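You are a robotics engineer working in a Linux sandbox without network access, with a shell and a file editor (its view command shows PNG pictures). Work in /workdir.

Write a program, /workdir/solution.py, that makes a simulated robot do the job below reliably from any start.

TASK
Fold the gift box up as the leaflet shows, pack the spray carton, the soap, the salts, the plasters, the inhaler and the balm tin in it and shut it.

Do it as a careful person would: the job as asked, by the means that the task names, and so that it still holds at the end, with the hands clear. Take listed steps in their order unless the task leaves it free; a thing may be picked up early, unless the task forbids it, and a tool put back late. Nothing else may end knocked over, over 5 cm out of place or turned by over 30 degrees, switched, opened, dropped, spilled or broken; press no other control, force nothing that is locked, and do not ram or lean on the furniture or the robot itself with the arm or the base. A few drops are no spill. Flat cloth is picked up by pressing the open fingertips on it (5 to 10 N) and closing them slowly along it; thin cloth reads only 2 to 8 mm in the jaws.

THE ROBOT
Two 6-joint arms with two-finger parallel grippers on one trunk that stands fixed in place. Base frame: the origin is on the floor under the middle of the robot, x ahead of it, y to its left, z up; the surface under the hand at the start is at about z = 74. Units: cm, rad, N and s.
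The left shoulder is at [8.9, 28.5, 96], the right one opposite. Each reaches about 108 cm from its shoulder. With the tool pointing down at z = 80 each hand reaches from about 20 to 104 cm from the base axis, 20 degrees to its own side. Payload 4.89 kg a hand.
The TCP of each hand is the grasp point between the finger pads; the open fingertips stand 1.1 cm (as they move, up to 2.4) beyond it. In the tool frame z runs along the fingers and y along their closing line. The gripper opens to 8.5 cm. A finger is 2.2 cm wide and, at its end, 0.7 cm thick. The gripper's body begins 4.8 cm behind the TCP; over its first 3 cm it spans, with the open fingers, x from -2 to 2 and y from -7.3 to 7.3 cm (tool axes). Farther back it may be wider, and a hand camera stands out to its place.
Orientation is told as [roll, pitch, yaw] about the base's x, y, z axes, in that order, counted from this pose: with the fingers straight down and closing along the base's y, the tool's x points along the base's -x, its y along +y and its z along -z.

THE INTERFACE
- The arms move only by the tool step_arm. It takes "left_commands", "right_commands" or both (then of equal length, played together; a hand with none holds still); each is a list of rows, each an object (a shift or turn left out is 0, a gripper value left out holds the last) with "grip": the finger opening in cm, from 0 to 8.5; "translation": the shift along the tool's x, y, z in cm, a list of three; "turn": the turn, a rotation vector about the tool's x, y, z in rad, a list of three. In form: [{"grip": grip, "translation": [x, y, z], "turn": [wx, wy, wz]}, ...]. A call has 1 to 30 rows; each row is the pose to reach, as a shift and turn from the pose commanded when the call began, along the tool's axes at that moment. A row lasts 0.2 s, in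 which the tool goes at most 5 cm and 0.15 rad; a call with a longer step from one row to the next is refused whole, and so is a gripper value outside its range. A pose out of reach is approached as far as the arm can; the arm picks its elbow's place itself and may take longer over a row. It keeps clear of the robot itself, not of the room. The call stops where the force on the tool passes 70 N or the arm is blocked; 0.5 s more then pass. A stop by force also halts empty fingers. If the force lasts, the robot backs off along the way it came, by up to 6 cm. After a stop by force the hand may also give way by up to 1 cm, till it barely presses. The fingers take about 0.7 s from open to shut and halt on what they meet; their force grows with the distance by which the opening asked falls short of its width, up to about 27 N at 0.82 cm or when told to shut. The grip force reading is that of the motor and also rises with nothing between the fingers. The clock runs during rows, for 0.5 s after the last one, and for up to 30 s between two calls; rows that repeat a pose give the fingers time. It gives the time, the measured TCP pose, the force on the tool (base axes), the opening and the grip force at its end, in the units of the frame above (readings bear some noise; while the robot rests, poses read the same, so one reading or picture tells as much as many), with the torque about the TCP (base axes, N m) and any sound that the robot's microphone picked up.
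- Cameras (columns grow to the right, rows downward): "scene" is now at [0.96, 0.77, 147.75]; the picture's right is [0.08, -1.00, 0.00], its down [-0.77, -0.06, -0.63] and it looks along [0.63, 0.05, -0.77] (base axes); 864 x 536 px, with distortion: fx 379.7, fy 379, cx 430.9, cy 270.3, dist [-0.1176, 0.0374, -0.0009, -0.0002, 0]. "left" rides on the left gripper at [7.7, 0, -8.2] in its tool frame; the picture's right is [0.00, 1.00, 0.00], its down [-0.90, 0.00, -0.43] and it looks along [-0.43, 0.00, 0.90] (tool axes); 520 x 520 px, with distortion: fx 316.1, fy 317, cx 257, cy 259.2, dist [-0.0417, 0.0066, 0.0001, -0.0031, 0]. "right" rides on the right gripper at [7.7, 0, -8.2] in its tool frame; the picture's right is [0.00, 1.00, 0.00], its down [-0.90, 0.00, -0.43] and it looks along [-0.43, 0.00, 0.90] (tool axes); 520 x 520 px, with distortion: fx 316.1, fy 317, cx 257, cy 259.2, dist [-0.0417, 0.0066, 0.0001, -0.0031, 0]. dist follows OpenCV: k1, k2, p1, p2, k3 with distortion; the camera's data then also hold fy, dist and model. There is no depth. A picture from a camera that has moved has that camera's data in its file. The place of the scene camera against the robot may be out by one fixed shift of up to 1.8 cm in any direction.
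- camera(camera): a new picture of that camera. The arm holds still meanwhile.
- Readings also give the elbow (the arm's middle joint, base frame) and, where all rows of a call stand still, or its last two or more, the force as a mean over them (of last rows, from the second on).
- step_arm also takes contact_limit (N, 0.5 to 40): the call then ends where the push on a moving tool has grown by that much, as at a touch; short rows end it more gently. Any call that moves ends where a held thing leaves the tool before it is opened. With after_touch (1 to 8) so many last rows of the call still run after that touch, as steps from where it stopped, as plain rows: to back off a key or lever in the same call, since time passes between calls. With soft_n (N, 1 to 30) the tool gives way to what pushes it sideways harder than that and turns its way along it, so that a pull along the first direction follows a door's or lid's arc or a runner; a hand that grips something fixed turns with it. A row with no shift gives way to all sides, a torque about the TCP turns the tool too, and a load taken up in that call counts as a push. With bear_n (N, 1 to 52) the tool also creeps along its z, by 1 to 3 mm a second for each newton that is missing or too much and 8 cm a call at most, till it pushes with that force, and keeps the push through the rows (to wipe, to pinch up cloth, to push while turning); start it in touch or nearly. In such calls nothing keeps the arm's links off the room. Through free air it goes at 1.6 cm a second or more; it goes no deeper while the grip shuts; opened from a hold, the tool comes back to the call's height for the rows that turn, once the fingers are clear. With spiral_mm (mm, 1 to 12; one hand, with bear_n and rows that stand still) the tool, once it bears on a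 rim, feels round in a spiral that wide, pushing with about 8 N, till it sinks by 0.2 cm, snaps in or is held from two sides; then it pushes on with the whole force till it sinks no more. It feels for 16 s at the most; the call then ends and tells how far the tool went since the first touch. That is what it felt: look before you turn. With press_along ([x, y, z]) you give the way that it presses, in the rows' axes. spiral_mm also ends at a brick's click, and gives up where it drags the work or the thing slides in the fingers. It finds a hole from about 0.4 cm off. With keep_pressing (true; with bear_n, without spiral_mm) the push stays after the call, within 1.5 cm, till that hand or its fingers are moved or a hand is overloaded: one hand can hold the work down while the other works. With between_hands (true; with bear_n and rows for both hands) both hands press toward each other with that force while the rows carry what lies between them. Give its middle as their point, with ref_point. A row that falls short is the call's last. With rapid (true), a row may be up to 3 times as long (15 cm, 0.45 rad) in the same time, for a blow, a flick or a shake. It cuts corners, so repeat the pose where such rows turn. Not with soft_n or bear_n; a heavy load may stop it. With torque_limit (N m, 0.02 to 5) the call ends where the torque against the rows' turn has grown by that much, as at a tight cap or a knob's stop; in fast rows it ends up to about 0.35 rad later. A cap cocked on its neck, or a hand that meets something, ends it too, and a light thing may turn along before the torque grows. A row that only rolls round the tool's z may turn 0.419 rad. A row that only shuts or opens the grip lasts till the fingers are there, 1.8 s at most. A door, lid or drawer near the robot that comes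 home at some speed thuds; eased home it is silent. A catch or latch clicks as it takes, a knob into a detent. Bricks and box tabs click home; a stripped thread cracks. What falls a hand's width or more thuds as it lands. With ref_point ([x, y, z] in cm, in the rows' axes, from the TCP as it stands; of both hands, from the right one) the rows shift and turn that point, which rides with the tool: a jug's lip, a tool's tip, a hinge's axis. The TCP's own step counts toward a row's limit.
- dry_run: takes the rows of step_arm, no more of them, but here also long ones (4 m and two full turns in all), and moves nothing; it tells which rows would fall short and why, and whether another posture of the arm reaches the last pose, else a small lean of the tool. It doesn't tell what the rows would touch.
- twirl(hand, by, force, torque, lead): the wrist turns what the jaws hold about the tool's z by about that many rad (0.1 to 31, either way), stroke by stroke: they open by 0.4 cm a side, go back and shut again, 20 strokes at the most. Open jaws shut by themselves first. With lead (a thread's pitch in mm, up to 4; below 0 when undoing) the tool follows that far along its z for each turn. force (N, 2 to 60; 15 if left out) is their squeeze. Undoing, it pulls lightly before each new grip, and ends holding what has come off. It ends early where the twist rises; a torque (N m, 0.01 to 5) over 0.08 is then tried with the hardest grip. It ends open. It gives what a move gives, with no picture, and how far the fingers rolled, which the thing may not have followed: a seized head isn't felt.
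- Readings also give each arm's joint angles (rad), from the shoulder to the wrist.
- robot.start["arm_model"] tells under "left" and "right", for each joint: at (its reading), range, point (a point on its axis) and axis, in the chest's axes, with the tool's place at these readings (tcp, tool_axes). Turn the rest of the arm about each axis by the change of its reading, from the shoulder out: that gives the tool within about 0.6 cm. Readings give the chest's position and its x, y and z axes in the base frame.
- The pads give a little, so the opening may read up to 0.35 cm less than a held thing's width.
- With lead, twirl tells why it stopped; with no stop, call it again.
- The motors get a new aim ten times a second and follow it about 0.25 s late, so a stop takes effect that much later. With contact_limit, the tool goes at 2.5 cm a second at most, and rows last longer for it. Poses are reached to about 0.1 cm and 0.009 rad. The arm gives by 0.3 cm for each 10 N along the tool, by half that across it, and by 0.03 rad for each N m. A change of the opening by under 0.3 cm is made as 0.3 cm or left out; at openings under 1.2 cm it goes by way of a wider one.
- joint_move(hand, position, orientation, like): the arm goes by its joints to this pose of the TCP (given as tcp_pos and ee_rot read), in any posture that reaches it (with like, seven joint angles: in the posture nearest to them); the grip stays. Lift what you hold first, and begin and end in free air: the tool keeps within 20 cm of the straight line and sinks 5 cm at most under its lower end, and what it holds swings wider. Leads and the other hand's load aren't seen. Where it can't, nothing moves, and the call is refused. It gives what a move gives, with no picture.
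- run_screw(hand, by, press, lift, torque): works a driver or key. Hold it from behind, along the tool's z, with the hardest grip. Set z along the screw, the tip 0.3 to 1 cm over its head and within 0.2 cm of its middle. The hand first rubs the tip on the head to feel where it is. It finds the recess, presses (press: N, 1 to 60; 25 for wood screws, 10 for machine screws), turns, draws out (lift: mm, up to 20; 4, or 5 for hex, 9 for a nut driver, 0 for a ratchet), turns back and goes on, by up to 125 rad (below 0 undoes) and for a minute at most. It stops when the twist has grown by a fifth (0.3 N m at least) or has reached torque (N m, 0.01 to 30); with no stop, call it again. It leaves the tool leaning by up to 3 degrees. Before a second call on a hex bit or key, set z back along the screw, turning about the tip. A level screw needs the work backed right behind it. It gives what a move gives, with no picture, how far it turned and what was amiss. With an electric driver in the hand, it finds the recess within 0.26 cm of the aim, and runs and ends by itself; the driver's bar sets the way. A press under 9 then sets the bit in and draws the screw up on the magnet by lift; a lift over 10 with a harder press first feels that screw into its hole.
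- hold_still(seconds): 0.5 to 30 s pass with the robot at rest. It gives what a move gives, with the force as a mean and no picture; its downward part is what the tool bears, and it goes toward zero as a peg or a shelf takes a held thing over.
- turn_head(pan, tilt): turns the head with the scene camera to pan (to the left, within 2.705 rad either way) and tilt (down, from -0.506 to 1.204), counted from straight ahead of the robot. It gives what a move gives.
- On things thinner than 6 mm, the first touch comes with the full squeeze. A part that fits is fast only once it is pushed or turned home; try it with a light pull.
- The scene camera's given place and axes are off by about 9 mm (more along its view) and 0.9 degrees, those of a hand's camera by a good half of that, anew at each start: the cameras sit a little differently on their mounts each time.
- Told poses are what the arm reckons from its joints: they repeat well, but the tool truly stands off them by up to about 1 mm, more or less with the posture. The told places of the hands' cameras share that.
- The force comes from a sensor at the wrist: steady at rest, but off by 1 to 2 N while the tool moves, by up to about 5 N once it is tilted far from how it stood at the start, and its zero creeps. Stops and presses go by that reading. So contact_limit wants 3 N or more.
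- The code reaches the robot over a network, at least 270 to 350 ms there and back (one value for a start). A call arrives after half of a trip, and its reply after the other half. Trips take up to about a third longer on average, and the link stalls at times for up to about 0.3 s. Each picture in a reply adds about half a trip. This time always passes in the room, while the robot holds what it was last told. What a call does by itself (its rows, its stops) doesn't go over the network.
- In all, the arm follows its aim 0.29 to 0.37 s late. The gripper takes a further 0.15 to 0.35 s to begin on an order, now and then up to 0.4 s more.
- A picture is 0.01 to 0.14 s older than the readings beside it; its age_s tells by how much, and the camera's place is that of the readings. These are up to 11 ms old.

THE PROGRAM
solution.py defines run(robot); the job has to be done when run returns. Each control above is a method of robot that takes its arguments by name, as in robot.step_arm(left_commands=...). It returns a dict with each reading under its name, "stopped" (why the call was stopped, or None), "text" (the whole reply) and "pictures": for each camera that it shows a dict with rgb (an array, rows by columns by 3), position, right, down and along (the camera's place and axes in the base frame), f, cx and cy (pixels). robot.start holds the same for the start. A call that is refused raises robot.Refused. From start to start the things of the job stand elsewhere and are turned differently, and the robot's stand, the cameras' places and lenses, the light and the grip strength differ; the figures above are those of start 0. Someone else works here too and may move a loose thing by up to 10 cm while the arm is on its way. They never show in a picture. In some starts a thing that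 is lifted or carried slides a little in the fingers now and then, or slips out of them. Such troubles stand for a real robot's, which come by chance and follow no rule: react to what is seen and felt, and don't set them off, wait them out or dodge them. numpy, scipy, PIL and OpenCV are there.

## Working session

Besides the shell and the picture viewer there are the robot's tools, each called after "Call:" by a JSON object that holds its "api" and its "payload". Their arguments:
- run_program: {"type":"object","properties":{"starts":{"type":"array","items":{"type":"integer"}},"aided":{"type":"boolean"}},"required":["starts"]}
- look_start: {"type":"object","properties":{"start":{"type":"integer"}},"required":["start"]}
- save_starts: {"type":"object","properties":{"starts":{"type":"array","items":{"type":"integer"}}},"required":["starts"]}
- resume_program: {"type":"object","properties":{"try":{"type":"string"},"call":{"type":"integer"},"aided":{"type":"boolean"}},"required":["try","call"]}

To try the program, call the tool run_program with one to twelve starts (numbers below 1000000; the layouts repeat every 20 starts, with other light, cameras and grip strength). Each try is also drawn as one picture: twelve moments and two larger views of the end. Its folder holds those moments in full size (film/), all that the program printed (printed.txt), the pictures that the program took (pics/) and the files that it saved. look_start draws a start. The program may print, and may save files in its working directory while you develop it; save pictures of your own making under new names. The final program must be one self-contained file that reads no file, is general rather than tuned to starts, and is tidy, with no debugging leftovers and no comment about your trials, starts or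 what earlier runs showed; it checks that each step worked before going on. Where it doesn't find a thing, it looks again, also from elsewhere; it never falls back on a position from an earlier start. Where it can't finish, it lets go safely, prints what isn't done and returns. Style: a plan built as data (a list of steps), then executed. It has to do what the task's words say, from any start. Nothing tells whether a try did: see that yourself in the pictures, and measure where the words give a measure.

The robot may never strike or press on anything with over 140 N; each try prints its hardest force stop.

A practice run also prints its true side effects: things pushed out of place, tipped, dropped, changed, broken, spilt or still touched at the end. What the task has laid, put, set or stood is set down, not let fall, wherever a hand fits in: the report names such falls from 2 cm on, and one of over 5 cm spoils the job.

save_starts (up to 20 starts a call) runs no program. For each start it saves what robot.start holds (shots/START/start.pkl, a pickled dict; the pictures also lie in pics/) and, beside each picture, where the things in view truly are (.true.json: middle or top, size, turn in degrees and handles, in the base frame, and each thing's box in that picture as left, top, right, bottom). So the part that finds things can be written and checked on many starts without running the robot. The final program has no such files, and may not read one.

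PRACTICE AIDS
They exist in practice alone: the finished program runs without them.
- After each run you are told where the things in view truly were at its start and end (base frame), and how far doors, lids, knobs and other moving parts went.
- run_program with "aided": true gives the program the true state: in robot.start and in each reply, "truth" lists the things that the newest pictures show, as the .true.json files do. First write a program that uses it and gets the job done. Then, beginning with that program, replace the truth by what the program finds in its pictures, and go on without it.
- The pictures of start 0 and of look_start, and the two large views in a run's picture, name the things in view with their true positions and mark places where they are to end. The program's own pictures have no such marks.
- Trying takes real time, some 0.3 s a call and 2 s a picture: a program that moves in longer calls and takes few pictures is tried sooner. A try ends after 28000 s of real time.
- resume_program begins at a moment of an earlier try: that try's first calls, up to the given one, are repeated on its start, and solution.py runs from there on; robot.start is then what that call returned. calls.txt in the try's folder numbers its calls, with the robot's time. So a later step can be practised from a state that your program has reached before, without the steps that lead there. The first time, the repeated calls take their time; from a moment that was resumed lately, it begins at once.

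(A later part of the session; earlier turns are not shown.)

```bash
cd /workdir/dev && cat src/g_carry.py; cat src/z_dev.py | head -130
```

```text
# ---------------------------------------------------------------- picking and placing

ACROSS, BY_ENDS = 0, 90
EITHER_WAY = (ACROSS, BY_ENDS)


@dataclass
class Grasp:
    """How a hand takes a thing: ACROSS its width or BY_ENDS."""
    way: int
    width: float
    opening: float
    pose: tuple
    margin: float


@dataclass
class Load:
    """A thing in a hand, with its middle at depth along the fingers."""
    hand: str
    thing: Thing
    grasp: Grasp
    depth: float

    def corners(self, painted=False):
        """In the tool's axes."""
        shape = solid(self.thing.name, self.thing.size, painted) @ turn(UP, self.grasp.way).T
        return shape * (1, 1, -1) + (0, 0, self.depth)

    def underside(self, margin):
        x, y, z = self.corners().max(0)
        return Grid((-x - margin, -y - margin), (x + margin, y + margin), 0.3, z).points.reshape(-1, 3)

    def pose(self, point, yaw):
        """The tool's pose that brings the thing's underside to a point."""
        return point + UP * self.corners()[:, 2].max(), upright(yaw)

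    def offset(self, view, place, axes):
        """How far both ends of the thing seem shifted along the fingers' width, in the hand's own view."""
        eye, corners = (view.pose()[0] - place) @ axes, self.corners(painted=True)
        ends = eye[0] + (corners[:, 0] - eye[0]) * (self.depth - eye[2]) / (corners[:, 2] - eye[2])
        half = 0.3 * self.grasp.width
        strip = Grid((ends.min() - 3, -half), (ends.max() + 3, half), 0.05, self.depth).points
        colour = view.sample(KINDS[self.thing.name].colour(view), view.project(strip @ axes.T + place))
        seen = strip[colour.mean(1) > 0.3, 0, 0]
        return np.median([0, seen[0] - ends.min(), seen[-1] - ends.max()]) if len(seen) else 0.0


def places_to_look(job, name):
    """Where a thing was last seen, what looks like it from the head, the table round the box: with how many looks."""
    if name in job.things:
        yield job.things[name].middle(), 4
    for hand in HANDS:
        job.park(hand)
    for thing in spot_thing(job.look('scene'), name, job.box.table, sizes=resting_sizes(name))[:3]:
        if thing.score > 0.4 and math.hypot(thing.x - job.box.x, thing.y - job.box.y) < 65:
            yield thing.middle(), 4 if thing.score > 0.6 else 2
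    for side in (1, -1):
        for x, y in ((-4, 10), (-12, 32), (6, 32), (22, 32)):
            yield vec(job.box.x + x, job.box.y + side * y, job.box.table), 2


def find_thing(job, name):
    """See a thing from close by; gives the hand that looked at it."""
    for place, looks in places_to_look(job, name):
        hand = job.hand_for(place)
        for outward, back, height in ((0, 2, 17), (35, -3, 15), (-50, 0, 13), (85, 0, 13))[:looks]:
            yaw = -outward * SIDES[hand]
            tip = vec(place[0] + back * cos(yaw), place[1] + back * sin(yaw), job.box.table + height)
            job.hover(hand, pose_at(tip, upright(yaw), 6.0), 6.0)
            if name in job.note_things(job.look(hand)):
                return hand
    raise Trouble(f'the {name} is not to be seen')


def find_things(job):
    for name in KINDS:
        if name not in job.seen:
            find_thing(job, name)


def best_grasp(job, thing, ways, box=None, without=()):
    """The roomiest grasp of those that close in one of the given ways."""
    relief, options = job.relief([thing.name, *without], box), []
    length, width, height = thing.size
    tip = vec(thing.x, thing.y, thing.floor + max(0.6, height - (1.1 if height < 3 else 0.95)))
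    for way in ways:
        span = width if way == ACROSS else length
        yaws = range(-90, 91, 15) if length == width else wrap(thing.yaw + way, 180) + vec(-180, 0, 180)
        for yaw in [yaw for yaw in yaws if abs(yaw) <= 125 and span < 7.5]:
            pose = pose_at(tip, upright(yaw), span)
            for opening in (min(span + 2.0, 8.5), span + 1.0):
                margin = relief.margin(pose, opening)
                merit = min(margin, 0.8) + 0.2 * (opening - span) - 0.001 * abs(yaw) - 0.01 * span
                options.append((merit, Grasp(way, span, opening, pose, margin)))
    return max(options, key=lambda option: option[0])[1]


def room_round(job, name, ways=EITHER_WAY, box=None, without=()):
    return best_grasp(job, job.things[name], ways, box, without).margin


def is_held(job, load):
    return abs(job.arms.opening(load.hand) - load.grasp.width + 0.1) < 0.45


def check_load(job, load):
    if not is_held(job, load):
        raise Slipped(f'the {load.thing.name} is not in the fingers')


def look_closer(job, hand, name, ways):
    """Look at a thing that has just been found once more, from right above it."""
    for _ in range(4):
        thing = job.things[name]
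        grasp = best_grasp(job, thing, ways)
        job.hover(hand, shifted(grasp.pose, UP * 7), grasp.opening)
        matches = spot_thing(job.look(hand), name, thing.floor, (thing.middle(), 12), [thing.size])
        if not matches or matches[0].score < 0.6:
            raise Trouble(f'the {name} is no longer where it was seen')
        if matches[0].score > thing.score - 0.1 or matches[0].distance(thing) > 0.8:
            job.things[name] = matches[0]
        job.site.explain(matches[0])
        if matches[0].distance(thing) < 1.2:
            break


def pick_up(job, hand, name, ways):
    """Take a thing in the roomiest of the given ways, and lift it."""
    arms, thing = job.arms, job.things[name]
    grasp = best_grasp(job, thing, ways)
    if grasp.margin < 0:
        raise Trouble(f'there is no room for the fingers round the {name}')
    job.travel(hand, shifted(grasp.pose, UP * 3), grasp.opening)
    if arms.go(hand, grasp.pose, step=0.5, touch=6):
        raise Trouble(f'the fingers meet something above the {name}')
    arms.grip(hand, grasp.width - 0.95)
    load = Load(hand, thing, grasp, grasp.pose[0][2] - thing.middle()[2])
    if not is_held(job, load) or abs(load.offset(job.look(hand), *arms.pose(hand))) > 0.55:
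        arms.grip(hand, grasp.opening)
        raise Trouble(f'the fingers have not closed on the middle of the {name}')
    job.load, arms.carrying = load, True
    arms.shift(hand, UP * 3, step=1.0)
    check_load(job, load)
    return load


def lowest_way(job, load, goal):
    """Of the straight way and those round the lid, the one that keeps the load low and over the table."""
    site, relief = job.site, job.relief(without=[load.thing.name])

    def hazard(way):
        undersides = np.array([place for place, _ in way]) - load.pose(np.zeros(3), 0)[0]
        heights = undersides[:, 2] - site.table
        return np.sum(heights ** 2 + 1000 * (site.behind_edge[site.grid.cells(undersides)] < 2 + heights / 2))

    detours = [[job.box.point((side * u, v, 0)) for v in stops]
               for side in (1, -1) for u in (14, 17, 21) for stops in ((5,), (24, 5), (34, 5))]
    return min((job.route(load.hand, goal, load.grasp.width, relief, load.underside(1.8), via)
                for via in [()] + detours), key=hazard)


def carry(job, load, point, yaw):
    """Bring the load over a point, low but clear of everything."""
    arms, hand, name = job.arms, load.hand, load.thing.name
    way = lowest_way(job, load, load.pose(point, yaw))
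    try:
        arms.go(hand, *way, way[-1], way[-1], step=3.0)
    finally:
        place = arms.tip(hand)
        job.things[name] = replace(load.thing, x=place[0], y=place[1])
    check_load(job, load)


def set_down(job, load, point, yaw, spare, within):
    """Lower the load until it stands and let go, unless it meets something more than within over the point."""
    arms, hand, pose = job.arms, load.hand, load.pose(point, yaw)
    start = arms.aim[hand]
    arms.go(hand, (vec(*pose[0][:2], start[0][2]), pose[1]), step=1.0)
    touched = arms.go(hand, shifted(pose, -UP * 0.9), step=0.4, touch=4)
    check_load(job, load)
    if touched and arms.pose(hand)[0][2] > pose[0][2] + within:
        arms.go(hand, start, step=1.5)
        raise Trouble(f'the {load.thing.name} meets something on its way down')
    job.load, arms.carrying = None, False
    arms.grip(hand, min(load.grasp.width + spare, 8.5))
    job.things[load.thing.name] = replace(load.thing, x=point[0], y=point[1], yaw=yaw + load.grasp.way, floor=point[2])
    arms.shift(hand, UP * 2.5, UP * 10, step=1.5)


def free_spot(job, hand, thing):
    """A place on a hand's side of the table near a thing, with room for the hand and well away from the box."""
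    site, grid = job.site, job.site.grid
    heights = job.relief(without=[thing.name]).heights - site.table
    table = grid.joined(site.wood | (grid.distance_to(site.visited) < 1.4), site.middle) & (site.behind_edge > 0)
    blank = grid.paint(replace(job.box, angles={}).faces())
    room = np.minimum(grid.distance_to(~table | (heights > 0.1)), grid.distance_to(blank | (heights > 9)) - 5)
    merit = np.minimum(room, thing.size[0] / 2 + 5) - 0.05 * np.linalg.norm(grid.points - thing.middle(), axis=2)
    x, y = grid.points[..., 0], grid.points[..., 1]
    merit[(x > 88) | (abs(y) > 60) | ((y - job.box.y) * SIDES[hand] < -5)] = -np.inf
    return grid.points[np.unravel_index(merit.argmax(), merit.shape)]


def lay_aside(job, load):
    """Set the load down on a free part of the table."""
    spot = free_spot(job, load.hand, load.thing)
    carry(job, load, spot + UP * 3, 0)
    set_down(job, load, spot, 0, spare=2.0, within=3.0)
    job.site.explain(job.things[load.thing.name])


def let_go(job):
    """Get rid of the load: on a free part of the table if that can be done, else on whatever is below it."""
    arms, load = job.arms, job.load
    try:
        check_load(job, load)
        lay_aside(job, load)
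    except Trouble as trouble:
        job.load, arms.carrying = None, False
        if is_held(job, load):
            print(trouble)
            arms.go(load.hand, pose_at(vec(*arms.tip(load.hand)[:2], job.box.table), arms.aim[load.hand][1]),
                    step=0.4, touch=4)
            arms.grip(load.hand, load.grasp.opening)


def roomiest_shift(job, thing, lengths):
    """The shift of a thing that leads through the freest space to where the fingers have room."""
    grid = job.site.grid
    taken = job.relief(without=[thing.name]).heights > job.box.table + 1
    room = grid.distance_to(taken | (job.site.behind_edge < 0))

    def merit(shift):
        passed = room[grid.cells(thing.middle() + np.outer(np.linspace(0.2, 1, 5), shift))]
        margin = best_grasp(job, replace(thing, x=thing.x + shift[0], y=thing.y + shift[1]), EITHER_WAY).margin
        return np.minimum(passed, thing.size[0] / 2 + 1).min() + 0.2 * passed.mean() + 0.7 * margin

    return max((length * vec(cos(a), sin(a), 0) for a in range(0, 360, 20) for length in lengths), key=merit)


def drag_clear(job, hand, name):
    """Press on a thing that the fingers cannot get round, and slide it toward more room."""
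    arms, thing, relief = job.arms, job.things[name], job.relief(without=[name])
    u, v, _ = job.box.local(thing.middle())
    is_inside = abs(u) < 9.7 and -7 < v < 12
    if is_inside:
        hand = job.lid_hand
        job.hold(job.front_hand, replace(ON_RIM, tip=(8 if u < 2 else -8, *ON_RIM.tip[1:])))
    shift = roomiest_shift(job, thing, (3,) if is_inside else (3, 6))
    top = thing.middle() + UP * thing.size[2] / 2 + 0.4 * unit(shift)
    yaws = job.box.yaw - job.box.lid_side * vec(0, 30, 75) if is_inside else (0, 30, -30, 60, -60, 90, -90, 120, -120)
    pose = max((pose_at(top, upright(yaw)) for yaw in yaws),
               key=lambda pose: 2 * relief.margin(pose, 0) + relief.margin(shifted(pose, shift), 0))
    if relief.margin(shifted(pose, UP * 3.5), 0) < 0:
        raise Trouble(f'the fingers cannot get at the {name}')
    job.travel(hand, shifted(pose, UP * 3.5))
    if arms.go(hand, pose_at(vec(*top[:2], job.box.table + 1), pose[1]), step=0.2, touch=4):
        arms.slide(hand, shift, 8)
    job.rise(hand)
    job.let_up(other_hand(hand))


def get_at(job, name, neighbours_too=True):
    """Find a thing and give the fingers room, by moving its neighbours or dragging it; gives the hand to take it."""
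    for least_room in (0.25, 0.25, 0.0, 0.0):
        hand = find_thing(job, name)
        if room_round(job, name) >= least_room:
            return hand
        by_distance = sorted(job.loose_things(), key=job.things[name].distance)
        near = [other.name for other in by_distance if 0 < other.distance(job.things[name]) < 10]
        if neighbours_too and room_round(job, name, without=near) >= least_room:
            move_aside(job, near[0], False)
        else:
            drag_clear(job, hand, name)
    return find_thing(job, name)


def move_aside(job, name, neighbours_too=True):
    """Move a thing to where there is room."""
    hand = get_at(job, name, neighbours_too)
    look_closer(job, hand, name, EITHER_WAY)
    lay_aside(job, pick_up(job, hand, name, EITHER_WAY))


def clear_away(job, points):
    """Move aside the things that reach to the points; tells whether there were any."""
    names = [thing.name for thing in job.loose_things() if thing.blocks(points)]
    for name in names:
        move_aside(job, name)
    return bool(names)


# ---------------------------------------------------------------- packing

@dataclass(frozen=True)
class Place:
    """A thing's spot in the box, the way of its length from the box's u, and how the fingers hold it."""
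    spot: tuple
    lengthwise: int
    way: int


PLACES = {
    'spray carton': Place((-5.5, 1.7), 90, ACROSS),
    'soap': Place((2.5, 2.4), 90, ACROSS),
    'salts': Place((6.5, 1.25), 90, BY_ENDS),
    'plasters': Place((-1.55, 2.6), 90, BY_ENDS),
    'inhaler': Place((-2.85, -4.05), 0, BY_ENDS),
    'balm tin': Place((4.6, -3.3), 90, ACROSS),
}


def is_by_box(job, thing):
    u, v, _ = job.box.local(thing.middle())
    return abs(u) < 14 and -14 < v < 25


def may_touch_box(job, thing):
    return np.linalg.norm(job.box.surface() - thing.middle(), axis=1).min() < thing.size[0] / 2 + 0.8


def locate_in_views(views, name, place, floors, sizes):
    """The match that two views bear out best, which also tells how high the thing lies; None if neither has one."""
    matches = []
    for floor in floors:
        for size in sizes:
            pair = [thing for view in views for thing in spot_thing(view, name, floor, (place, 14), [size], False)[:1]]
            if pair:
                score = (sum(thing.score for thing in pair) - 0.5 * min(pair[0].distance(pair[-1]), 1.5)) / 2
                matches.append(replace(max(pair, key=lambda thing: thing.score), score=score))
    return max(matches, key=lambda thing: thing.score - 0.06 * thing.floor, default=None)


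def look_for_stray(job, hand, stray):
    """Update a thing that has slipped in or by the box, and the packed ones; gives the names of those seen."""
    u, v, _ = job.box.local(job.things[stray].middle())
    u, v = (0, max(0, v - 7)) if abs(u) < 8 and v > -5 else (u, v)
    views, seen = [job.inspect(hand, (u + 2, v + side, 15)) for side in (-4, 4)], set()
    for name in job.packed | {stray}:
        floors = (0, CARD, 0.8, 1.3, 1.8, 2.3, 2.8, 3.5) if name == stray else (CARD,)
        sizes = resting_sizes(name) if name == stray else [job.things[name].size]
        thing = locate_in_views(views, name, job.box.point((u, v, 2)), np.add(floors, job.box.table), sizes)
        if thing and thing.score > (0.15 if name == stray and may_touch_box(job, thing) else 0.5):
            job.things[name] = thing
            seen.add(name)
    return seen


def rescue(job, stray):
    """Bring a thing that has slipped in or by the box back to the table, and any packed ones that hem it in."""
    for least_room in (0.25,) * 3 + (0.0,) * 7:
        hand = job.hand_for(job.things[stray].middle())
        seen = look_for_stray(job, hand, stray)
        if stray not in seen or not may_touch_box(job, job.things[stray]):
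            return
        thing = job.things[stray]
        near = [job.things[name] for name in seen if job.things[name].distance(thing) < 7]
        free = [other for other in near if other.score > 0.5 and room_round(job, other.name) >= least_room]
        if not free:
            drag_clear(job, hand, stray)
            continue
        name = min(free, key=thing.distance).name
        job.packed.discard(name)
        lay_aside(job, pick_up(job, hand, name, EITHER_WAY))
        if name == stray:
            return
    raise Trouble(f'the fingers cannot get at the {stray}')


def put_in(job, name):
    """Take a thing from the table and set it down at its place in the box."""
    spot, lengthwise, way = astuple(PLACES[name])
    hand = get_at(job, name)
    if room_round(job, name, (way,)) < 0.25:
        move_aside(job, name)
        hand = find_thing(job, name)
    look_closer(job, hand, name, (way,))
    load = pick_up(job, hand, name, (way,))
    twist = job.box.lid_side * ((lengthwise + way) % 180)
    for height in (7, 10, 13):
        carry(job, load, job.box.point((*spot, height)), job.box.yaw + twist)
        view = job.look(hand)
        if job.follow_box(view):
            break
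        job.refind_box()
    else:
        raise Trouble('the box is not where it should be')
    if abs(load.offset(view, *job.arms.pose(hand))) > 1.0:
        raise Trouble(f'the {name} has slid in the fingers')
    set_down(job, load, job.box.point((*spot, CARD)), job.box.yaw + twist, spare=0.7, within=1.1)
    if not job.things[name].is_in(job.look(hand)):
        raise Trouble(f'the {name} does not lie in its place')
    job.packed.add(name)


def pack(job, name):
    """Pack a thing. What has slipped into the box comes out first, and what has come out goes in again."""
    for stray in job.loose_things():
        if is_by_box(job, stray):
            rescue(job, stray.name)
    for other in PLACES:
        if other not in job.packed:
            put_in(job, other)
        if other == name:
            break




# ---- dev hooks
import pickle, base64, zlib, time, builtins
RESUME = None
STOP_AFTER = None
TRUE_LIFT = False
DROPS = {}
FAIL_SHUT = 0
#@CONFIG
np.set_printoptions(suppress=True, precision=2, linewidth=200)
def log(*a):
    with open('log.txt', 'a') as f: builtins.print(*a, file=f)
def print(*a):
    log('!!', *a); builtins.print(*a)
D = type('D', (), dict(listed=False, letting=False, calls=0, truth={}, job=None, pic=None))
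_call = Arms.call
def call(self, control, **arguments):
    reply = _call(self, control, **arguments)
    D.calls += 1
    if control == 'camera':
        D.truth = {t['name']: t for t in reply.get('truth', [])}; D.pic = D.calls
        with open('looks.pkl', 'ab') as f:
            pickle.dump(dict(call=D.calls, camera=arguments['camera'], truth=D.truth, state=dump(D.job, False), pose={h: self.pose(h) for h in HANDS}, w={h: self.opening(h) for h in HANDS}), f)
    if control == 'dry_run' and ('short' in reply['text'] or TRUE_LIFT): log('   dry', reply['text'][:110])
    if reply.get('stopped') and ('contact_limit' not in arguments or 'bear_n' in arguments or 'as was asked' not in reply['stopped']): log('   stop', D.calls, reply['stopped'][:120])
    for l in reply['text'].splitlines():
        if l.startswith('heard'): log('  ', D.calls, l)
    return reply
Arms.call = call
_play = Arms.play
def play(self, ways, *a, **k):
    r = _play(self, ways, *a, **k)
    for h in ways:
        (p, A), (q, B) = self.pose(h), self.aim[h]; d = np.linalg.norm(p - q); w = np.degrees(np.linalg.norm(Rotation.from_matrix(A.T @ B).as_rotvec()))
        if (d > 1.2 or w > 4) and not D.letting or 'out of reach' in self.reading['text']: log('   off', D.calls, h, '%.1f cm %.1f deg' % (d, w), self.force(h), (p - q), [l[:300] for l in self.reading['text'].splitlines() if not re.match('t:|left_|right_|chest|head', l)], vec(*self.reading[h + '_joint angles']))
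    return r
Arms.play = play
_let_up = Job.let_up
def let_up(self, hand):
    D.letting = True
    try: _let_up(self, hand)
    finally: D.letting = False
Job.let_up = let_up
_recover = recover
def recover(job):
    D.letting = True
    try: _recover(job)
    finally: D.letting = False
_at_front = at_front
def at_front(box, v, z, lean=30):
    global FAIL_SHUT
    if FAIL_SHUT == 1 and (v, z) == (-8, 6.2) or FAIL_SHUT == 2 and (v, z) == (-9.5, 3.0):
        FAIL_SHUT = 0; raise Trouble('stopped for a test')
    return _at_front(box, v, z, lean)
_on_lid = on_lid
def on_lid(box, wall, lid):
    if lid in (56, 86, 91, 95): D.lidf = getattr(D, 'lidf', []) + ['%.0f@%.1f' % (D.job.arms.force(D.job.lid_hand)[2], box.local(D.job.arms.tip(D.job.lid_hand))[2])]
    return _on_lid(box, wall, lid)
_rise = Job.rise
def rise(self, hand, height=12.0):
    if height == 14: log('   lidforce', *D.lidf, '%.0f@%.1f' % (self.arms.force(hand)[2], self.box.local(self.arms.tip(hand))[2])); D.lidf = []
    _rise(self, hand, height)
Job.rise = rise
_seat = Load.offset
def offset(self, view, place, axes):
    r = _seat(self, view, place, axes); t = D.truth.get(self.thing.name)
    log('   seat', D.pic, self.thing.name[:5], '%.2f' % r, *(((vec(*t['centre']) - place) @ axes - (0, 0, self.depth), 'tilt', t.get('tilt')) if t else ())); return r
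Load.offset = offset
_carry = carry
def carry(job, load, point, yaw):
    if load.thing.name in DROPS and np.linalg.norm(job.box.local(point)[:2]) < 9:
        u, v, tw = DROPS.pop(load.thing.name); point = job.box.point((u, v, 7 if abs(u) < 11 else 3))
        _carry(job, load, point, yaw + tw); job.arms.grip(load.hand, min(8.5, load.grasp.width + 0.8)); job.arms.wait(1); log('   DROP', D.calls, job.box.local(job.arms.tip(load.hand)))
        raise Slipped('dropped for a test')
    _carry(job, load, point, yaw)
_into = look_for_stray
def look_for_stray(job, hand, stray):
    t0 = time.process_time(); seen = _into(job, hand, stray)
    log('   into', D.pic, '%.1fs' % (time.process_time() - t0), *['\n      %s %s y%.0f h%.1f s%.2f room %.2f' % (n[:5], job.box.local(t.middle()), wrap(t.yaw - job.box.yaw, 180), t.size[2], t.score, room_round(job, n)) + (' true %s y%.0f t%s' % (job.box.local(vec(*D.truth[n]['centre'])), wrap(D.truth[n].get('yaw', 0) - job.box.yaw, 180), D.truth[n].get('tilt')) if n in D.truth else '') for n, t in job.things.items() if n in seen and (n == stray or n in D.truth and np.linalg.norm(t.middle() - D.truth[n]['centre']) > 0.35)], 'unseen', (job.packed | {stray}) - seen)
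    return seen
_drag = drag_clear
def drag_clear(job, hand, name):
    rise = job.rise
    def spy(h, *a): log('   drag', D.calls, h, job.box.local(job.arms.tip(h)), job.arms.force(h) @ job.box.axes()); rise(h, *a)
    job.rise = spy
    try: _drag(job, hand, name)
    finally: del job.rise
_is_in = Thing.is_in
def is_in(self, view):
    r = _is_in(self, view); t = D.truth.get(self.name); px = view.project(self.top())[None]
    log('   placed', D.pic, self.name[:5], r, '%.2f %.2f' % tuple(view.sample(m, px).mean() for m in (KINDS[self.name].colour(view) | view.glare, view.card)), *(((vec(*t['centre']) - self.middle()) @ D.job.box.axes(), 'tilt', t.get('tilt')) if t else ())); return r
Thing.is_in = is_in
_lift = lift_edge
def lift_edge(job, hand, edge):
    go, F = job.arms.go, []
    def spy(*a, **k):
        r = go(*a, **k); f = job.arms.force(hand) @ job.box.axes(); p = job.box.local(job.arms.tip(hand))
        F.append('%.0f/%.0f@%.2f,%.2f' % (f @ edge.outward, f[2], (p - vec(*edge.hinge, 0)) @ edge.outward - FINGER, p[2]))
        if TRUE_LIFT and len(F) > 5: job.arms.call('camera', camera=hand); F[-1] += '(%s)' % ' '.join('%.0f' % true_box(job).angles.get(n, np.nan) for n in (SPRUNG if edge.name in SPRUNG else [edge.name]))
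        return r
    job.arms.go = spy
    try: _lift(job, hand, edge); F.pop()
    finally:
        del job.arms.go; log('   lift', F[1].split(',')[1] if len(F) > 1 else '', *F[4:])
_back = fold_back_wall
def spied_back(job):
    go, F = job.arms.go, []
    def spy(*a, **k):
        r = go(*a, **k); f = job.arms.force(job.front_hand) @ job.box.axes(); p = job.box.local(job.arms.tip(job.front_hand)) - (0, 7.15, 0.15)
        a = math.degrees(math.atan2(p[2], -p[1]))
        F.append('%.0f/%.0f@%.0f,%.1f' % (f @ (0, -cos(a), sin(a)), f @ (0, -sin(a), -cos(a)), a, np.linalg.norm(p[1:])))
        if TRUE_LIFT and job.holds and np.linalg.norm(p) < 17: job.arms.call('camera', camera='scene'); F[-1] += '(%s)' % ' '.join('%.0f' % D.truth.get('gift box ' + n, {}).get('now', np.nan) for n in ('back wall', 'lid', 'front wall'))
        return r
    job.arms.go = spy
    try: _back(job)
    finally:
        del job.arms.go; log('   lift back', *F[3:])
PLAN[14] = replace(PLAN[14], action=spied_back)
_squeeze = squeeze_wall
def squeeze_wall(job, z):
    def st():
        if TRUE_LIFT:
            job.arms.call('camera', camera=job.front_hand); log('   wall', *['%.0f' % true_box(job).angles.get(n, np.nan) for n in SPRUNG], job.arms.force(job.front_hand) @ job.box.axes())
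    wait, W = job.arms.wait, []
    def spy(s): wait(s); W.append('%.2f/%.0f' % (job.arms.opening(job.front_hand), job.arms.force(job.front_hand)[2]))
    job.arms.wait = spy
    try: st(); r = _squeeze(job, z); st()
    finally: del job.arms.wait; log('   squeeze', z, *W)
    return r
```

```bash
cd /workdir/dev && ./mk dev
```

```text
(no output)
```

Call:
{"api": "run_program", "payload": {"starts": [35,42,51,54,40,39], "aided": true}}

```text
start 35: the program ran to its end; ended at 1116 s after 462 calls; force stops 0; side effects: none; picture: runs/086_start35/film.png
truly, at the start (base frame, cm): gift box middle [58.5, 8.1, 74.1], turned 163.0 degrees; spray carton middle [52.6, 33.6, 75.6], turned -45.0 degrees; gift box inside top [58.4, 7.9, 74.3], turned 163.0 degrees; soap middle [71.3, 31.3, 75.0], turned -88.0 degrees; salts middle [60.4, -27.2, 75.1], turned 60.0 degrees; plasters middle [74.3, -36.4, 74.8], turned 72.0 degrees; inhaler middle [49.7, -29.3, 75.1], turned 124.0 degrees; balm tin middle [66.6, 39.2, 74.9], turned 56.0 degrees; gift box lid flap middle [50.3, -17.9, 74.1], turned to 0.0 degrees (shut 90.0, open 0.0); gift box inner wall middle [63.0, 22.4, 74.1], turned to -0.0 degrees (shut 90.0, open 0.0); gift box lid middle [52.9, -9.7, 74.1], turned to -0.0 degrees (shut 90.0, open 0.0); gift box right front ear middle [49.9, 21.0, 74.1], turned to -0.0 degrees (shut 90.0, open 0.0); gift box wall top middle [62.2, 19.8, 74.1], turned to -0.0 degrees (shut 90.0, open 0.0); gift box left lid wing middle [63.3, -13.3, 74.1], turned to 0.0 degrees (shut 90.0, open 0.0); gift box front wall middle [61.4, 17.2, 74.1], turned to -0.0 degrees (shut 90.0, open 0.0); gift box right lid wing middle [42.3, -6.7, 74.1], turned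 to 0.0 degrees (shut 90.0, open 0.0)
truly, at the end (base frame, cm): gift box middle [59.3, 7.9, 74.1], turned 163.0 degrees; gift box inside top [59.3, 7.8, 74.3], turned 163.0 degrees; yellow sample bottle middle [50.6, -50.0, 77.5], turned -105.0 degrees; wooden tray middle [60.0, 61.8, 75.5], turned -90.0 degrees; purple sample bottle middle [61.6, -49.0, 77.5], turned -78.0 degrees; gift box right front ear middle [54.9, 16.5, 76.6], turned to 89.6 degrees (shut 90.0, open 0.0); gift box wall top middle [61.3, 14.5, 79.0], turned to 82.4 degrees (shut 90.0, open 0.0); gift box back wall middle [57.2, 1.0, 76.6], turned to 87.6 degrees (shut 90.0, open 0.0); gift box front wall middle [61.4, 14.8, 76.6], turned to 89.5 degrees (shut 90.0, open 0.0); gift box inner wall middle [61.3, 14.2, 76.7], turned to 98.0 degrees (shut 90.0, open 0.0); gift box lid flap middle [61.1, 13.7, 76.4], turned to 83.3 degrees (shut 90.0, open 0.0); red sample bottle middle [55.6, -57.0, 77.5], turned -87.0 degrees; gift box right side middle [50.1, 10.8, 76.6], turned to 89.6 degrees (shut 90.0, open 0.0); gift box right lid wing middle [50.6, 10.1, 76.9], turned to 98.4 degrees (shut 90.0, open 0.0); gift box lid middle [59.1, 7.3, 78.7], turned to 94.7 degrees (shut 90.0, open 0.0); gift box left lid wing middle [67.7, 4.8, 76.9], turned to 99.2 degrees (shut 90.0, open 0.0)
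truly, parts that move: gift box lid flap turns from 90 (shut) to 0 (open) degrees: 0 at the start, 0 to 98.5 on the way, 83.3 at the end; gift box inner wall turns from 90 (shut) to 0 (open) degrees: -0 at the start, -0.1 to 109.9 on the way, 98 at the end; gift box lid turns from 90 (shut) to 0 (open) degrees: -0 at the start, -0.2 to 94.7 on the way, 94.7 at the end; gift box right front ear turns from 90 (shut) to 0 (open) degrees: -0 at the start, -14.4 to 143.1 on the way, 89.6 at the end; gift box wall top turns from 90 (shut) to 0 (open) degrees: -0 at the start, -0.4 to 98.3 on the way, 82.4 at the end; gift box left lid wing turns from 90 (shut) to 0 (open) degrees: 0 at the start, 0 to 170.7 on the way, 99.2 at the end; gift box front wall turns from 90 (shut) to 0 (open) degrees: -0 at the start, -0 to 91.9 on the way, 89.5 at the end; gift box right lid wing turns from 90 (shut) to 0 (open) degrees: 0 at the start, 0 to 169 on the way, 98.4 at the end
pack the inhaler: it has slipped out of the fingers
pack the inhaler: it has slipped out of the fingers

start 42: the program ran to its end; ended at 1052 s after 435 calls; force stops 0; side effects: none; picture: runs/086_start42/film.png
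truly, at the start (base frame, cm): gift box middle [46.7, -12.5, 74.1], turned 8.0 degrees; spray carton middle [40.3, 25.6, 75.6], turned -11.0 degrees; gift box inside top [46.7, -12.4, 74.3], turned 8.0 degrees; soap middle [39.4, 40.3, 75.0], turned -84.0 degrees; salts middle [61.8, 2.2, 75.1], turned 84.0 degrees; plasters middle [42.9, -36.3, 74.8], turned 16.0 degrees; inhaler middle [60.0, -40.9, 75.1], turned 116.0 degrees; balm tin middle [58.0, 33.4, 74.9], turned -60.0 degrees; gift box inner wall middle [48.8, -27.4, 74.1], turned to 0.0 degrees (shut 90.0, open 0.0); gift box right front ear middle [60.0, -20.6, 74.1], turned to -0.0 degrees (shut 90.0, open 0.0); gift box wall top middle [48.4, -24.7, 74.1], turned to -0.0 degrees (shut 90.0, open 0.0); gift box front wall middle [48.0, -22.0, 74.1], turned to -0.0 degrees (shut 90.0, open 0.0); purple sample bottle middle [51.6, -49.0, 77.5], turned -78.0 degrees; gift box right side middle [58.7, -10.9, 74.1], turned to 0.0 degrees (shut 90.0, open 0.0); gift box lid flap middle [43.1, 14.5, 74.1], turned to 0.0 degrees (shut 90.0, open 0.0); gift box left front ear middle [36.1, -23.8, 74.1], turned to -0.0 degrees (shut 90.0, open 0.0)
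truly, at the end (base frame, cm): gift box middle [47.4, -12.9, 74.1], turned 7.0 degrees; spray carton middle [42.1, -12.3, 75.9], turned 97.0 degrees; gift box inside top [47.4, -12.7, 74.3], turned 7.0 degrees; soap middle [49.6, -10.5, 75.3], turned 98.0 degrees; salts middle [53.5, -11.0, 75.4], turned 98.0 degrees; plasters middle [45.9, -10.5, 75.1], turned 98.0 degrees; inhaler middle [45.4, -17.3, 75.4], turned -173.0 degrees; balm tin middle [52.6, -15.6, 75.2], turned 36.0 degrees; yellow sample bottle middle [40.6, -50.0, 77.5], turned -105.0 degrees; purple sample bottle middle [51.6, -49.0, 77.5], turned -78.0 degrees; red sample bottle middle [45.6, -57.0, 77.5], turned -87.0 degrees; blue sample bottle middle [39.6, -64.0, 77.5], turned -69.0 degrees; green sample bottle middle [57.6, -58.0, 77.5], turned -96.0 degrees; gift box wall top middle [48.3, -19.7, 79.0], turned to 82.6 degrees (shut 90.0, open 0.0); gift box back wall middle [46.5, -5.7, 76.6], turned to 87.6 degrees (shut 90.0, open 0.0); gift box front wall middle [48.4, -20.0, 76.6], turned to 89.5 degrees (shut 90.0, open 0.0)
truly, parts that move: gift box inner wall turns from 90 (shut) to 0 (open) degrees: 0 at the start, 0 to 109.8 on the way, 96.6 at the end; gift box right front ear turns from 90 (shut) to 0 (open) degrees: -0 at the start, -12.2 to 143.9 on the way, 89.6 at the end; gift box wall top turns from 90 (shut) to 0 (open) degrees: -0 at the start, -0.3 to 97.6 on the way, 82.6 at the end; gift box front wall turns from 90 (shut) to 0 (open) degrees: -0 at the start, -0 to 91.4 on the way, 89.5 at the end; gift box right side turns from 90 (shut) to 0 (open) degrees: 0 at the start, 0 to 140.4 on the way, 88.8 at the end; gift box lid flap turns from 90 (shut) to 0 (open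) degrees: 0 at the start, 0 to 100.6 on the way, 84.3 at the end; gift box left front ear turns from 90 (shut) to 0 (open) degrees: -0 at the start, -24 to 143 on the way, 89.6 at the end; gift box lid turns from 90 (shut) to 0 (open) degrees: 0 at the start, -0.2 to 95.2 on the way, 95.2 at the end

start 51: the program ran to its end; ended at 1033 s after 417 calls; force stops 0; side effects: none; picture: runs/086_start51/film.png
truly, at the start (base frame, cm): gift box middle [51.2, -14.5, 74.1], turned 151.0 degrees; spray carton middle [59.4, 13.1, 75.6], turned 10.0 degrees; gift box inside top [51.1, -14.6, 74.3], turned 151.0 degrees; soap middle [46.2, 24.3, 75.0], turned 158.0 degrees; salts middle [57.1, -49.2, 75.1], turned 83.0 degrees; plasters middle [48.2, -53.5, 74.8], turned -82.0 degrees; inhaler middle [66.1, -35.7, 75.1], turned 77.0 degrees; balm tin middle [37.6, 5.6, 74.9], turned -97.0 degrees; gift box left lid wing middle [51.6, -36.4, 74.1], turned to 0.0 degrees (shut 90.0, open 0.0); gift box lid flap middle [38.0, -38.2, 74.1], turned to 0.0 degrees (shut 90.0, open 0.0); gift box lid middle [42.1, -30.7, 74.1], turned to -0.0 degrees (shut 90.0, open 0.0); gift box left back ear middle [57.1, -28.6, 74.1], turned to 0.0 degrees (shut 90.0, open 0.0); gift box back wall middle [46.6, -22.8, 74.1], turned to -0.0 degrees (shut 90.0, open 0.0); purple sample bottle middle [51.6, -64.0, 77.5], turned -78.0 degrees; gift box right lid wing middle [32.4, -25.6, 74.1], turned to 0.0 degrees (shut 90.0, open 0.0); yellow sample bottle middle [40.6, -65.0, 77.5], turned -105.0 degrees
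truly, at the end (base frame, cm): gift box middle [51.9, -14.3, 74.1], turned 151.0 degrees; gift box inside top [51.9, -14.5, 74.3], turned 151.0 degrees; purple sample bottle middle [51.6, -64.0, 77.5], turned -78.0 degrees; yellow sample bottle middle [40.6, -65.0, 77.5], turned -105.0 degrees; red sample bottle middle [45.6, -72.0, 77.5], turned -87.0 degrees; green sample bottle middle [57.6, -73.0, 77.5], turned -96.0 degrees; gift box wall top middle [55.2, -8.3, 79.0], turned to 81.4 degrees (shut 90.0, open 0.0); gift box back wall middle [48.4, -20.7, 76.6], turned to 87.6 degrees (shut 90.0, open 0.0); gift box front wall middle [55.4, -8.0, 76.6], turned to 89.5 degrees (shut 90.0, open 0.0); wooden tray middle [50.0, 46.8, 75.5], turned -90.0 degrees; gift box right side middle [43.5, -9.7, 76.6], turned to 89.7 degrees (shut 90.0, open 0.0); gift box inner wall middle [55.1, -8.7, 76.7], turned to 97.7 degrees (shut 90.0, open 0.0); gift box right lid wing middle [43.9, -10.5, 76.8], turned to 99.9 degrees (shut 90.0, open 0.0); gift box lid flap middle [54.8, -9.1, 76.3], turned to 84.4 degrees (shut 90.0, open 0.0); blue sample bottle middle [39.6, -79.0, 77.5], turned -69.0 degrees; gift box left lid wing middle [59.5, -19.0, 76.8], turned to 99.9 degrees (shut 90.0, open 0.0)
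truly, parts that move: gift box left lid wing turns from 90 (shut) to 0 (open) degrees: 0 at the start, 0 to 172 on the way, 99.9 at the end; gift box lid flap turns from 90 (shut) to 0 (open) degrees: 0 at the start, 0 to 101.3 on the way, 84.4 at the end; gift box lid turns from 90 (shut) to 0 (open) degrees: -0 at the start, -0.2 to 95.2 on the way, 95.2 at the end; gift box left back ear turns from 90 (shut) to 0 (open) degrees: 0 at the start, -24 to 146.2 on the way, 89.7 at the end; gift box back wall turns from 90 (shut) to 0 (open) degrees: -0 at the start, -0 to 87.8 on the way, 87.6 at the end; gift box right lid wing turns from 90 (shut) to 0 (open) degrees: 0 at the start, 0 to 172 on the way, 99.9 at the end; gift box front wall turns from 90 (shut) to 0 (open) degrees: -0 at the start, -0 to 90.8 on the way, 89.5 at the end; gift box wall top turns from 90 (shut) to 0 (open) degrees: -0 at the start, -0.3 to 97.6 on the way, 81.4 at the end

start 54: the program ran to its end; ended at 1075 s after 435 calls; force stops 0; side effects: none; picture: runs/086_start54/film.png
truly, at the start (base frame, cm): gift box middle [47.4, -7.6, 74.1], turned -169.0 degrees; spray carton middle [41.9, 22.5, 75.6], turned -38.0 degrees; gift box inside top [47.4, -7.7, 74.3], turned -169.0 degrees; soap middle [62.7, 23.9, 75.0], turned -179.0 degrees; salts middle [62.3, -43.6, 75.1], turned -131.0 degrees; plasters middle [69.7, -37.2, 74.8], turned -59.0 degrees; inhaler middle [37.3, -39.6, 75.1], turned -100.0 degrees; balm tin middle [39.5, 30.9, 74.9], turned 22.0 degrees; gift box left lid wing middle [61.9, -23.9, 74.1], turned to 0.0 degrees (shut 90.0, open 0.0); gift box lid flap middle [52.8, -34.2, 74.1], turned to 0.0 degrees (shut 90.0, open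 0.0); gift box lid middle [51.1, -25.8, 74.1], turned to -0.0 degrees (shut 90.0, open 0.0); box leaflet middle [77.1, -6.8, 87.3], turned -93.0 degrees; gift box left back ear middle [61.1, -14.5, 74.1], turned to 0.0 degrees (shut 90.0, open 0.0); gift box left front ear middle [57.2, 4.4, 74.1], turned to -0.0 degrees (shut 90.0, open 0.0); gift box back wall middle [49.3, -16.9, 74.1], turned to -0.0 degrees (shut 90.0, open 0.0); purple sample bottle middle [51.6, -59.0, 77.5], turned -78.0 degrees
truly, at the end (base frame, cm): gift box middle [46.1, -7.5, 74.1], turned -168.0 degrees; gift box inside top [46.1, -7.7, 74.3], turned -168.0 degrees; yellow sample bottle middle [40.6, -60.0, 77.5], turned -105.0 degrees; purple sample bottle middle [51.6, -59.0, 77.5], turned -78.0 degrees; gift box wall top middle [44.7, -0.8, 79.0], turned to 80.8 degrees (shut 90.0, open 0.0); red sample bottle middle [45.6, -67.0, 77.5], turned -87.0 degrees; gift box right back ear middle [40.7, -15.6, 76.6], turned to 89.6 degrees (shut 90.0, open 0.0); gift box front wall middle [44.7, -0.5, 76.6], turned to 89.5 degrees (shut 90.0, open 0.0); gift box back wall middle [47.6, -14.6, 76.6], turned to 87.6 degrees (shut 90.0, open 0.0); gift box inner wall middle [44.8, -1.2, 76.7], turned to 98.2 degrees (shut 90.0, open 0.0); gift box lid flap middle [44.9, -1.6, 76.3], turned to 84.4 degrees (shut 90.0, open 0.0); gift box right front ear middle [38.1, -2.2, 76.6], turned to 89.6 degrees (shut 90.0, open 0.0); wooden tray middle [50.0, 51.8, 75.5], turned -90.0 degrees; green sample bottle middle [57.6, -68.0, 77.5], turned -96.0 degrees; gift box right lid wing middle [37.5, -9.8, 76.8], turned to 100.2 degrees (shut 90.0, open 0.0); gift box right side middle [36.6, -9.5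, 76.6], turned to 89.7 degrees (shut 90.0, open 0.0)
truly, parts that move: gift box left lid wing turns from 90 (shut) to 0 (open) degrees: 0 at the start, 0 to 172 on the way, 100.2 at the end; gift box lid flap turns from 90 (shut) to 0 (open) degrees: 0 at the start, 0 to 100.5 on the way, 84.4 at the end; gift box lid turns from 90 (shut) to 0 (open) degrees: -0 at the start, -0.2 to 95.2 on the way, 95.2 at the end; gift box left back ear turns from 90 (shut) to 0 (open) degrees: 0 at the start, -23.5 to 146.8 on the way, 86.5 at the end; gift box left front ear turns from 90 (shut) to 0 (open) degrees: -0 at the start, -23.5 to 143.8 on the way, 89.6 at the end; gift box back wall turns from 90 (shut) to 0 (open) degrees: -0 at the start, -0.1 to 88 on the way, 87.6 at the end; gift box front wall turns from 90 (shut) to 0 (open) degrees: -0 at the start, -0 to 90.6 on the way, 89.5 at the end; gift box wall top turns from 90 (shut) to 0 (open) degrees: -0 at the start, -0.3 to 97.5 on the way, 80.8 at the end

start 40: the program ran to its end; ended at 1068 s after 430 calls; force stops 0; side effects: none; picture: runs/086_start40/film.png
truly, at the start (base frame, cm): gift box middle [54.3, 14.7, 74.1], turned -172.0 degrees; spray carton middle [39.7, 43.0, 75.6], turned 90.0 degrees; gift box inside top [54.3, 14.5, 74.3], turned -172.0 degrees; soap middle [82.0, 25.3, 75.0], turned -8.0 degrees; salts middle [50.3, -37.2, 75.1], turned -161.0 degrees; plasters middle [45.7, -17.8, 74.8], turned 130.0 degrees; inhaler middle [60.1, -35.5, 75.1], turned -140.0 degrees; balm tin middle [73.9, 22.7, 74.9], turned 73.0 degrees; gift box lid flap middle [57.8, -12.3, 74.1], turned to 0.0 degrees (shut 90.0, open 0.0); box leaflet middle [81.9, -7.6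, 87.3], turned -88.0 degrees; gift box front wall middle [53.0, 24.2, 74.1], turned to -0.0 degrees (shut 90.0, open 0.0); gift box wall top middle [52.6, 26.9, 74.1], turned to -0.0 degrees (shut 90.0, open 0.0); gift box inner wall middle [52.3, 29.6, 74.1], turned to 0.0 degrees (shut 90.0, open 0.0); gift box left front ear middle [64.9, 25.9, 74.1], turned to -0.0 degrees (shut 90.0, open 0.0); gift box left side middle [66.2, 16.3, 74.1], turned to 0.0 degrees (shut 90.0, open 0.0); gift box right front ear middle [41.0, 22.8, 74.1], turned to -0.0 degrees (shut 90.0, open 0.0)
truly, at the end (base frame, cm): gift box middle [53.6, 15.1, 74.1], turned -172.0 degrees; gift box inside top [53.7, 14.9, 74.3], turned -172.0 degrees; wooden tray middle [55.0, 61.8, 75.5], turned -90.0 degrees; gift box wall top middle [52.7, 21.9, 79.0], turned to 81.7 degrees (shut 90.0, open 0.0); gift box right back ear middle [47.6, 7.4, 76.6], turned to 89.7 degrees (shut 90.0, open 0.0); gift box front wall middle [52.7, 22.2, 76.6], turned to 89.5 degrees (shut 90.0, open 0.0); gift box back wall middle [54.6, 7.9, 76.6], turned to 87.6 degrees (shut 90.0, open 0.0); gift box inner wall middle [52.8, 21.5, 76.7], turned to 97.5 degrees (shut 90.0, open 0.0); gift box lid flap middle [52.8, 21.1, 76.3], turned to 84.3 degrees (shut 90.0, open 0.0); yellow sample bottle middle [45.6, -50.0, 77.5], turned -105.0 degrees; purple sample bottle middle [56.6, -49.0, 77.5], turned -78.0 degrees; box leaflet middle [81.9, -7.6, 87.3], turned -88.0 degrees; gift box right lid wing middle [44.9, 13.4, 76.8], turned to 98.7 degrees (shut 90.0, open 0.0); gift box lid middle [53.7, 14.4, 78.6], turned to 95.2 degrees (shut 90.0, open 0.0); gift box right side middle [44.1, 13.8, 76.6], turned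 to 89.7 degrees (shut 90.0, open 0.0); massage stick middle [50.0, 82.1, 74.9], turned -90.0 degrees
truly, parts that move: gift box lid flap turns from 90 (shut) to 0 (open) degrees: 0 at the start, 0 to 99.3 on the way, 84.3 at the end; gift box front wall turns from 90 (shut) to 0 (open) degrees: -0 at the start, -0 to 91.8 on the way, 89.5 at the end; gift box wall top turns from 90 (shut) to 0 (open) degrees: -0 at the start, -0.5 to 98 on the way, 81.7 at the end; gift box inner wall turns from 90 (shut) to 0 (open) degrees: 0 at the start, -0.2 to 109.2 on the way, 97.5 at the end; gift box left front ear turns from 90 (shut) to 0 (open) degrees: -0 at the start, -18.7 to 143.1 on the way, 89.6 at the end; gift box left side turns from 90 (shut) to 0 (open) degrees: 0 at the start, 0 to 142.8 on the way, 88.8 at the end; gift box right front ear turns from 90 (shut) to 0 (open) degrees: -0 at the start, -12.3 to 145.9 on the way, 89.6 at the end; gift box lid turns from 90 (shut) to 0 (open) degrees: 0 at the start, -0.2 to 95.2 on the way, 95.2 at the end

start 39: the program ran to its end; ended at 1069 s after 444 calls; force stops 0; side effects: none; picture: runs/086_start39/film.png
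truly, at the start (base frame, cm): gift box middle [51.8, -1.6, 74.1], turned 18.0 degrees; spray carton middle [49.5, 32.3, 75.6], turned 177.0 degrees; gift box inside top [51.8, -1.5, 74.3], turned 18.0 degrees; soap middle [63.6, 20.2, 75.0], turned -66.0 degrees; salts middle [67.4, -25.1, 75.1], turned 74.0 degrees; plasters middle [57.6, -24.3, 74.8], turned 159.0 degrees; inhaler middle [46.8, -44.0, 75.1], turned -49.0 degrees; balm tin middle [67.2, 13.1, 74.9], turned 170.0 degrees; gift box right lid wing middle [56.5, 19.8, 74.1], turned to 0.0 degrees (shut 90.0, open 0.0); gift box right back ear middle [60.4, 11.2, 74.1], turned to 0.0 degrees (shut 90.0, open 0.0); gift box lid middle [46.1, 16.1, 74.1], turned to 0.0 degrees (shut 90.0, open 0.0); gift box back wall middle [48.9, 7.5, 74.1], turned to -0.0 degrees (shut 90.0, open 0.0); gift box right side middle [63.3, 2.1, 74.1], turned to 0.0 degrees (shut 90.0, open 0.0); gift box lid flap middle [43.4, 24.3, 74.1], turned to 0.0 degrees (shut 90.0, open 0.0); gift box inner wall middle [56.5, -15.9, 74.1], turned to 0.0 degrees (shut 90.0, open 0.0); gift box wall top middle [55.6, -13.3, 74.1], turned to -0.0 degrees (shut 90.0, open 0.0)
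truly, at the end (base frame, cm): gift box middle [52.6, -1.7, 74.1], turned 17.0 degrees; spray carton middle [47.3, -1.7, 75.9], turned -72.0 degrees; gift box inside top [52.5, -1.5, 74.3], turned 17.0 degrees; soap middle [54.3, 1.4, 75.3], turned 108.0 degrees; salts middle [58.3, 1.4, 75.4], turned 108.0 degrees; plasters middle [50.4, 0.4, 75.1], turned -73.0 degrees; inhaler middle [51.1, -6.4, 75.4], turned 17.0 degrees; balm tin middle [58.0, -3.4, 75.2], turned -83.0 degrees; wooden tray middle [55.0, 51.8, 75.5], turned -90.0 degrees; yellow sample bottle middle [45.6, -60.0, 77.5], turned -105.0 degrees; purple sample bottle middle [56.6, -59.0, 77.5], turned -78.0 degrees; gift box wall top middle [54.6, -8.2, 79.0], turned to 81.1 degrees (shut 90.0, open 0.0); gift box back wall middle [50.4, 5.2, 76.6], turned to 87.9 degrees (shut 90.0, open 0.0); gift box right back ear middle [57.2, 6.9, 76.6], turned to 89.4 degrees (shut 90.0, open 0.0); gift box front wall middle [54.7, -8.5, 76.6], turned to 89.5 degrees (shut 90.0, open 0.0); gift box inner wall middle [54.5, -7.9, 76.7], turned to 97.9 degrees (shut 90.0, open 0.0)
truly, parts that move: gift box right lid wing turns from 90 (shut) to 0 (open) degrees: 0 at the start, 0 to 172 on the way, 100.3 at the end; gift box right back ear turns from 90 (shut) to 0 (open) degrees: 0 at the start, -19 to 147.1 on the way, 89.4 at the end; gift box lid turns from 90 (shut) to 0 (open) degrees: 0 at the start, -0.2 to 95 on the way, 95 at the end; gift box back wall turns from 90 (shut) to 0 (open) degrees: -0 at the start, -0 to 88.7 on the way, 87.9 at the end; gift box right side turns from 90 (shut) to 0 (open) degrees: 0 at the start, 0 to 142.9 on the way, 88.8 at the end; gift box lid flap turns from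 90 (shut) to 0 (open) degrees: 0 at the start, 0 to 100.6 on the way, 84.8 at the end; gift box inner wall turns from 90 (shut) to 0 (open) degrees: 0 at the start, -0.2 to 110.5 on the way, 97.9 at the end; gift box wall top turns from 90 (shut) to 0 (open) degrees: -0 at the start, -0.5 to 97.8 on the way, 81.1 at the end
```

```bash
cd /workdir/dev && ./sm 6; grep -h "lift back" ../runs/086*/log.txt
```

```text
== 086_start35
  table 74.00 err 0.10 0.14 -0.0  [
  15@205 pic 210 ok 143 12 no truth T1/42 
  22@342 seat 353 plast 0.00 [0.12 0.01 0.46] tilt 1
  23@358 stop 368 stopped in row 18 (right hand): the held thing left the tool; the commanded pose is now the measured one 
  23@358 !! pack the inhaler: it has slipped out of the fingers 
  23@358 stop 399 stopped in row 18 (right hand): the held thing left the tool; the commanded pose is now the measured one 
  23@358 !! pack the inhaler: it has slipped out of the fingers 
  angles 83 84 87 86 87 89 84 83 51 sq5 42 105 100 51 39 9@5.2 89 90 72 | last 25@436
== 086_start39
  table 73.94 err 0.22 -0.06 -0.1  
  15@232 pic 237 ok 144 5 no truth T1/42 
  19@317 pic 329 ok 74 2 err 0.46 -0.04 -0.3 wt 87/81 bw 33/40
  angles 85 85 88 88 88 89 85 85 51 sq4 42 105 102 55 38 9@5.2 89 91 86 | last 25@417
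== 086_start40
  table 73.99 err -0.11 -0.07 -0.2 
  15@215 pic 220 ok 151 2 no truth T1/42 
  angles 83 85 87 87 89 87 85 83 50 sq4 42 100 99 53 40 8@5.1 89 91 72 | last 25@404
== 086_start42
  table 73.98 err 0.10 -0.14 -0.4  
  15@220 pic 225 ok 179 4 no truth T1/42 
  22@358 pic 370 ok 94 22 err 0.46 -0.07 -0.2 wt 86/82
  angles 86 84 89 90 88 87 83 87 50 sq4 42 100 102 55 39 7@5.2 89 91 72 | last 25@408
== 086_start51
  table 73.96 err -0.06 -0.16 0.5  
  15@206 pic 211 ok 131 11 no truth T1/42 
  16@236 dry right hand would fall short: row 1 (row 1: the arm would meet the robot's body; short by 5.7 cm and 0.122 rad; 
  17@259 dry right hand would fall short: row 1 (row 1: the arm would meet the robot's body; short by 4.4 cm and 0.105 rad; 
  angles 85 86 88 89 87 88 86 86 49 sq5 42 105 102 56 39 10@5.2 89 90 87 | last 25@391
== 086_start54
  table 73.98 err -0.07 -0.15 0.1  
  15@224 pic 229 ok 171 2 no truth T1/42 
  angles 87 86 87 88 88 87 86 88 49 sq6 sq3 42 101 101 56 38 7@5.2 89 91 87 | last 25@409
   lift back 0/0@30,43.6 1/1@36,20.0 1/-0@7,16.3 10/-0@7,15.8 14/1@18,15.7 14/1@28,15.5 14/1@39,15.4 13/1@50,15.2 13/0@61,15.0 13/1@71,14.8 12/1@83,14.6 15/1@92,14.5 0/0@46,18.7 -0/2@61,22.8
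   lift back 1/0@30,43.5 1/0@36,20.0 0/-2@6,16.3 9/-1@7,15.7 13/-0@18,15.6 15/-0@28,15.5 14/1@39,15.4 16/0@50,15.2 14/1@61,15.0 13/1@72,14.8 14/0@83,14.6 16/2@92,14.5 1/-0@45,18.7 1/1@61,22.8
   lift back -0/0@28,46.9 0/0@36,20.0 -0/-1@7,16.3 5/-0@7,15.7 11/-0@7,15.6 16/0@18,15.5 12/1@28,15.4 14/0@39,15.2 15/0@50,15.1 13/0@61,14.9 15/-0@72,14.8 13/-0@83,14.6 14/1@93,14.5 -0/-0@45,18.6 0/0@61,22.8
   lift back -1/0@28,45.7 -0/0@36,20.1 0/-0@7,16.3 6/0@7,15.6 13/-1@7,15.6 14/1@17,15.5 16/1@28,15.3 13/1@39,15.2 15/1@50,15.1 15/0@61,14.9 14/1@72,14.8 15/0@83,14.6 15/1@93,14.5 -1/0@46,18.6 -1/0@61,22.8
   lift back -0/1@33,40.5 0/1@36,20.0 1/2@7,16.3 4/2@7,15.6 10/2@7,15.5 13/3@18,15.4 15/2@28,15.3 15/3@39,15.2 13/2@50,15.1 15/2@61,14.9 13/1@72,14.7 13/1@82,14.6 13/1@92,14.4 -1/1@46,18.6 -1/1@60,22.8
   lift back -1/-0@28,47.0 0/-0@36,20.0 -0/-0@7,16.2 6/-0@7,15.6 15/-0@7,15.6 11/1@18,15.4 15/1@28,15.3 12/1@39,15.2 13/0@50,15.0 13/0@61,14.9 13/-1@72,14.7 13/-1@83,14.6 13/0@93,14.5 -1/-0@46,18.7 -1/0@61,22.8
```

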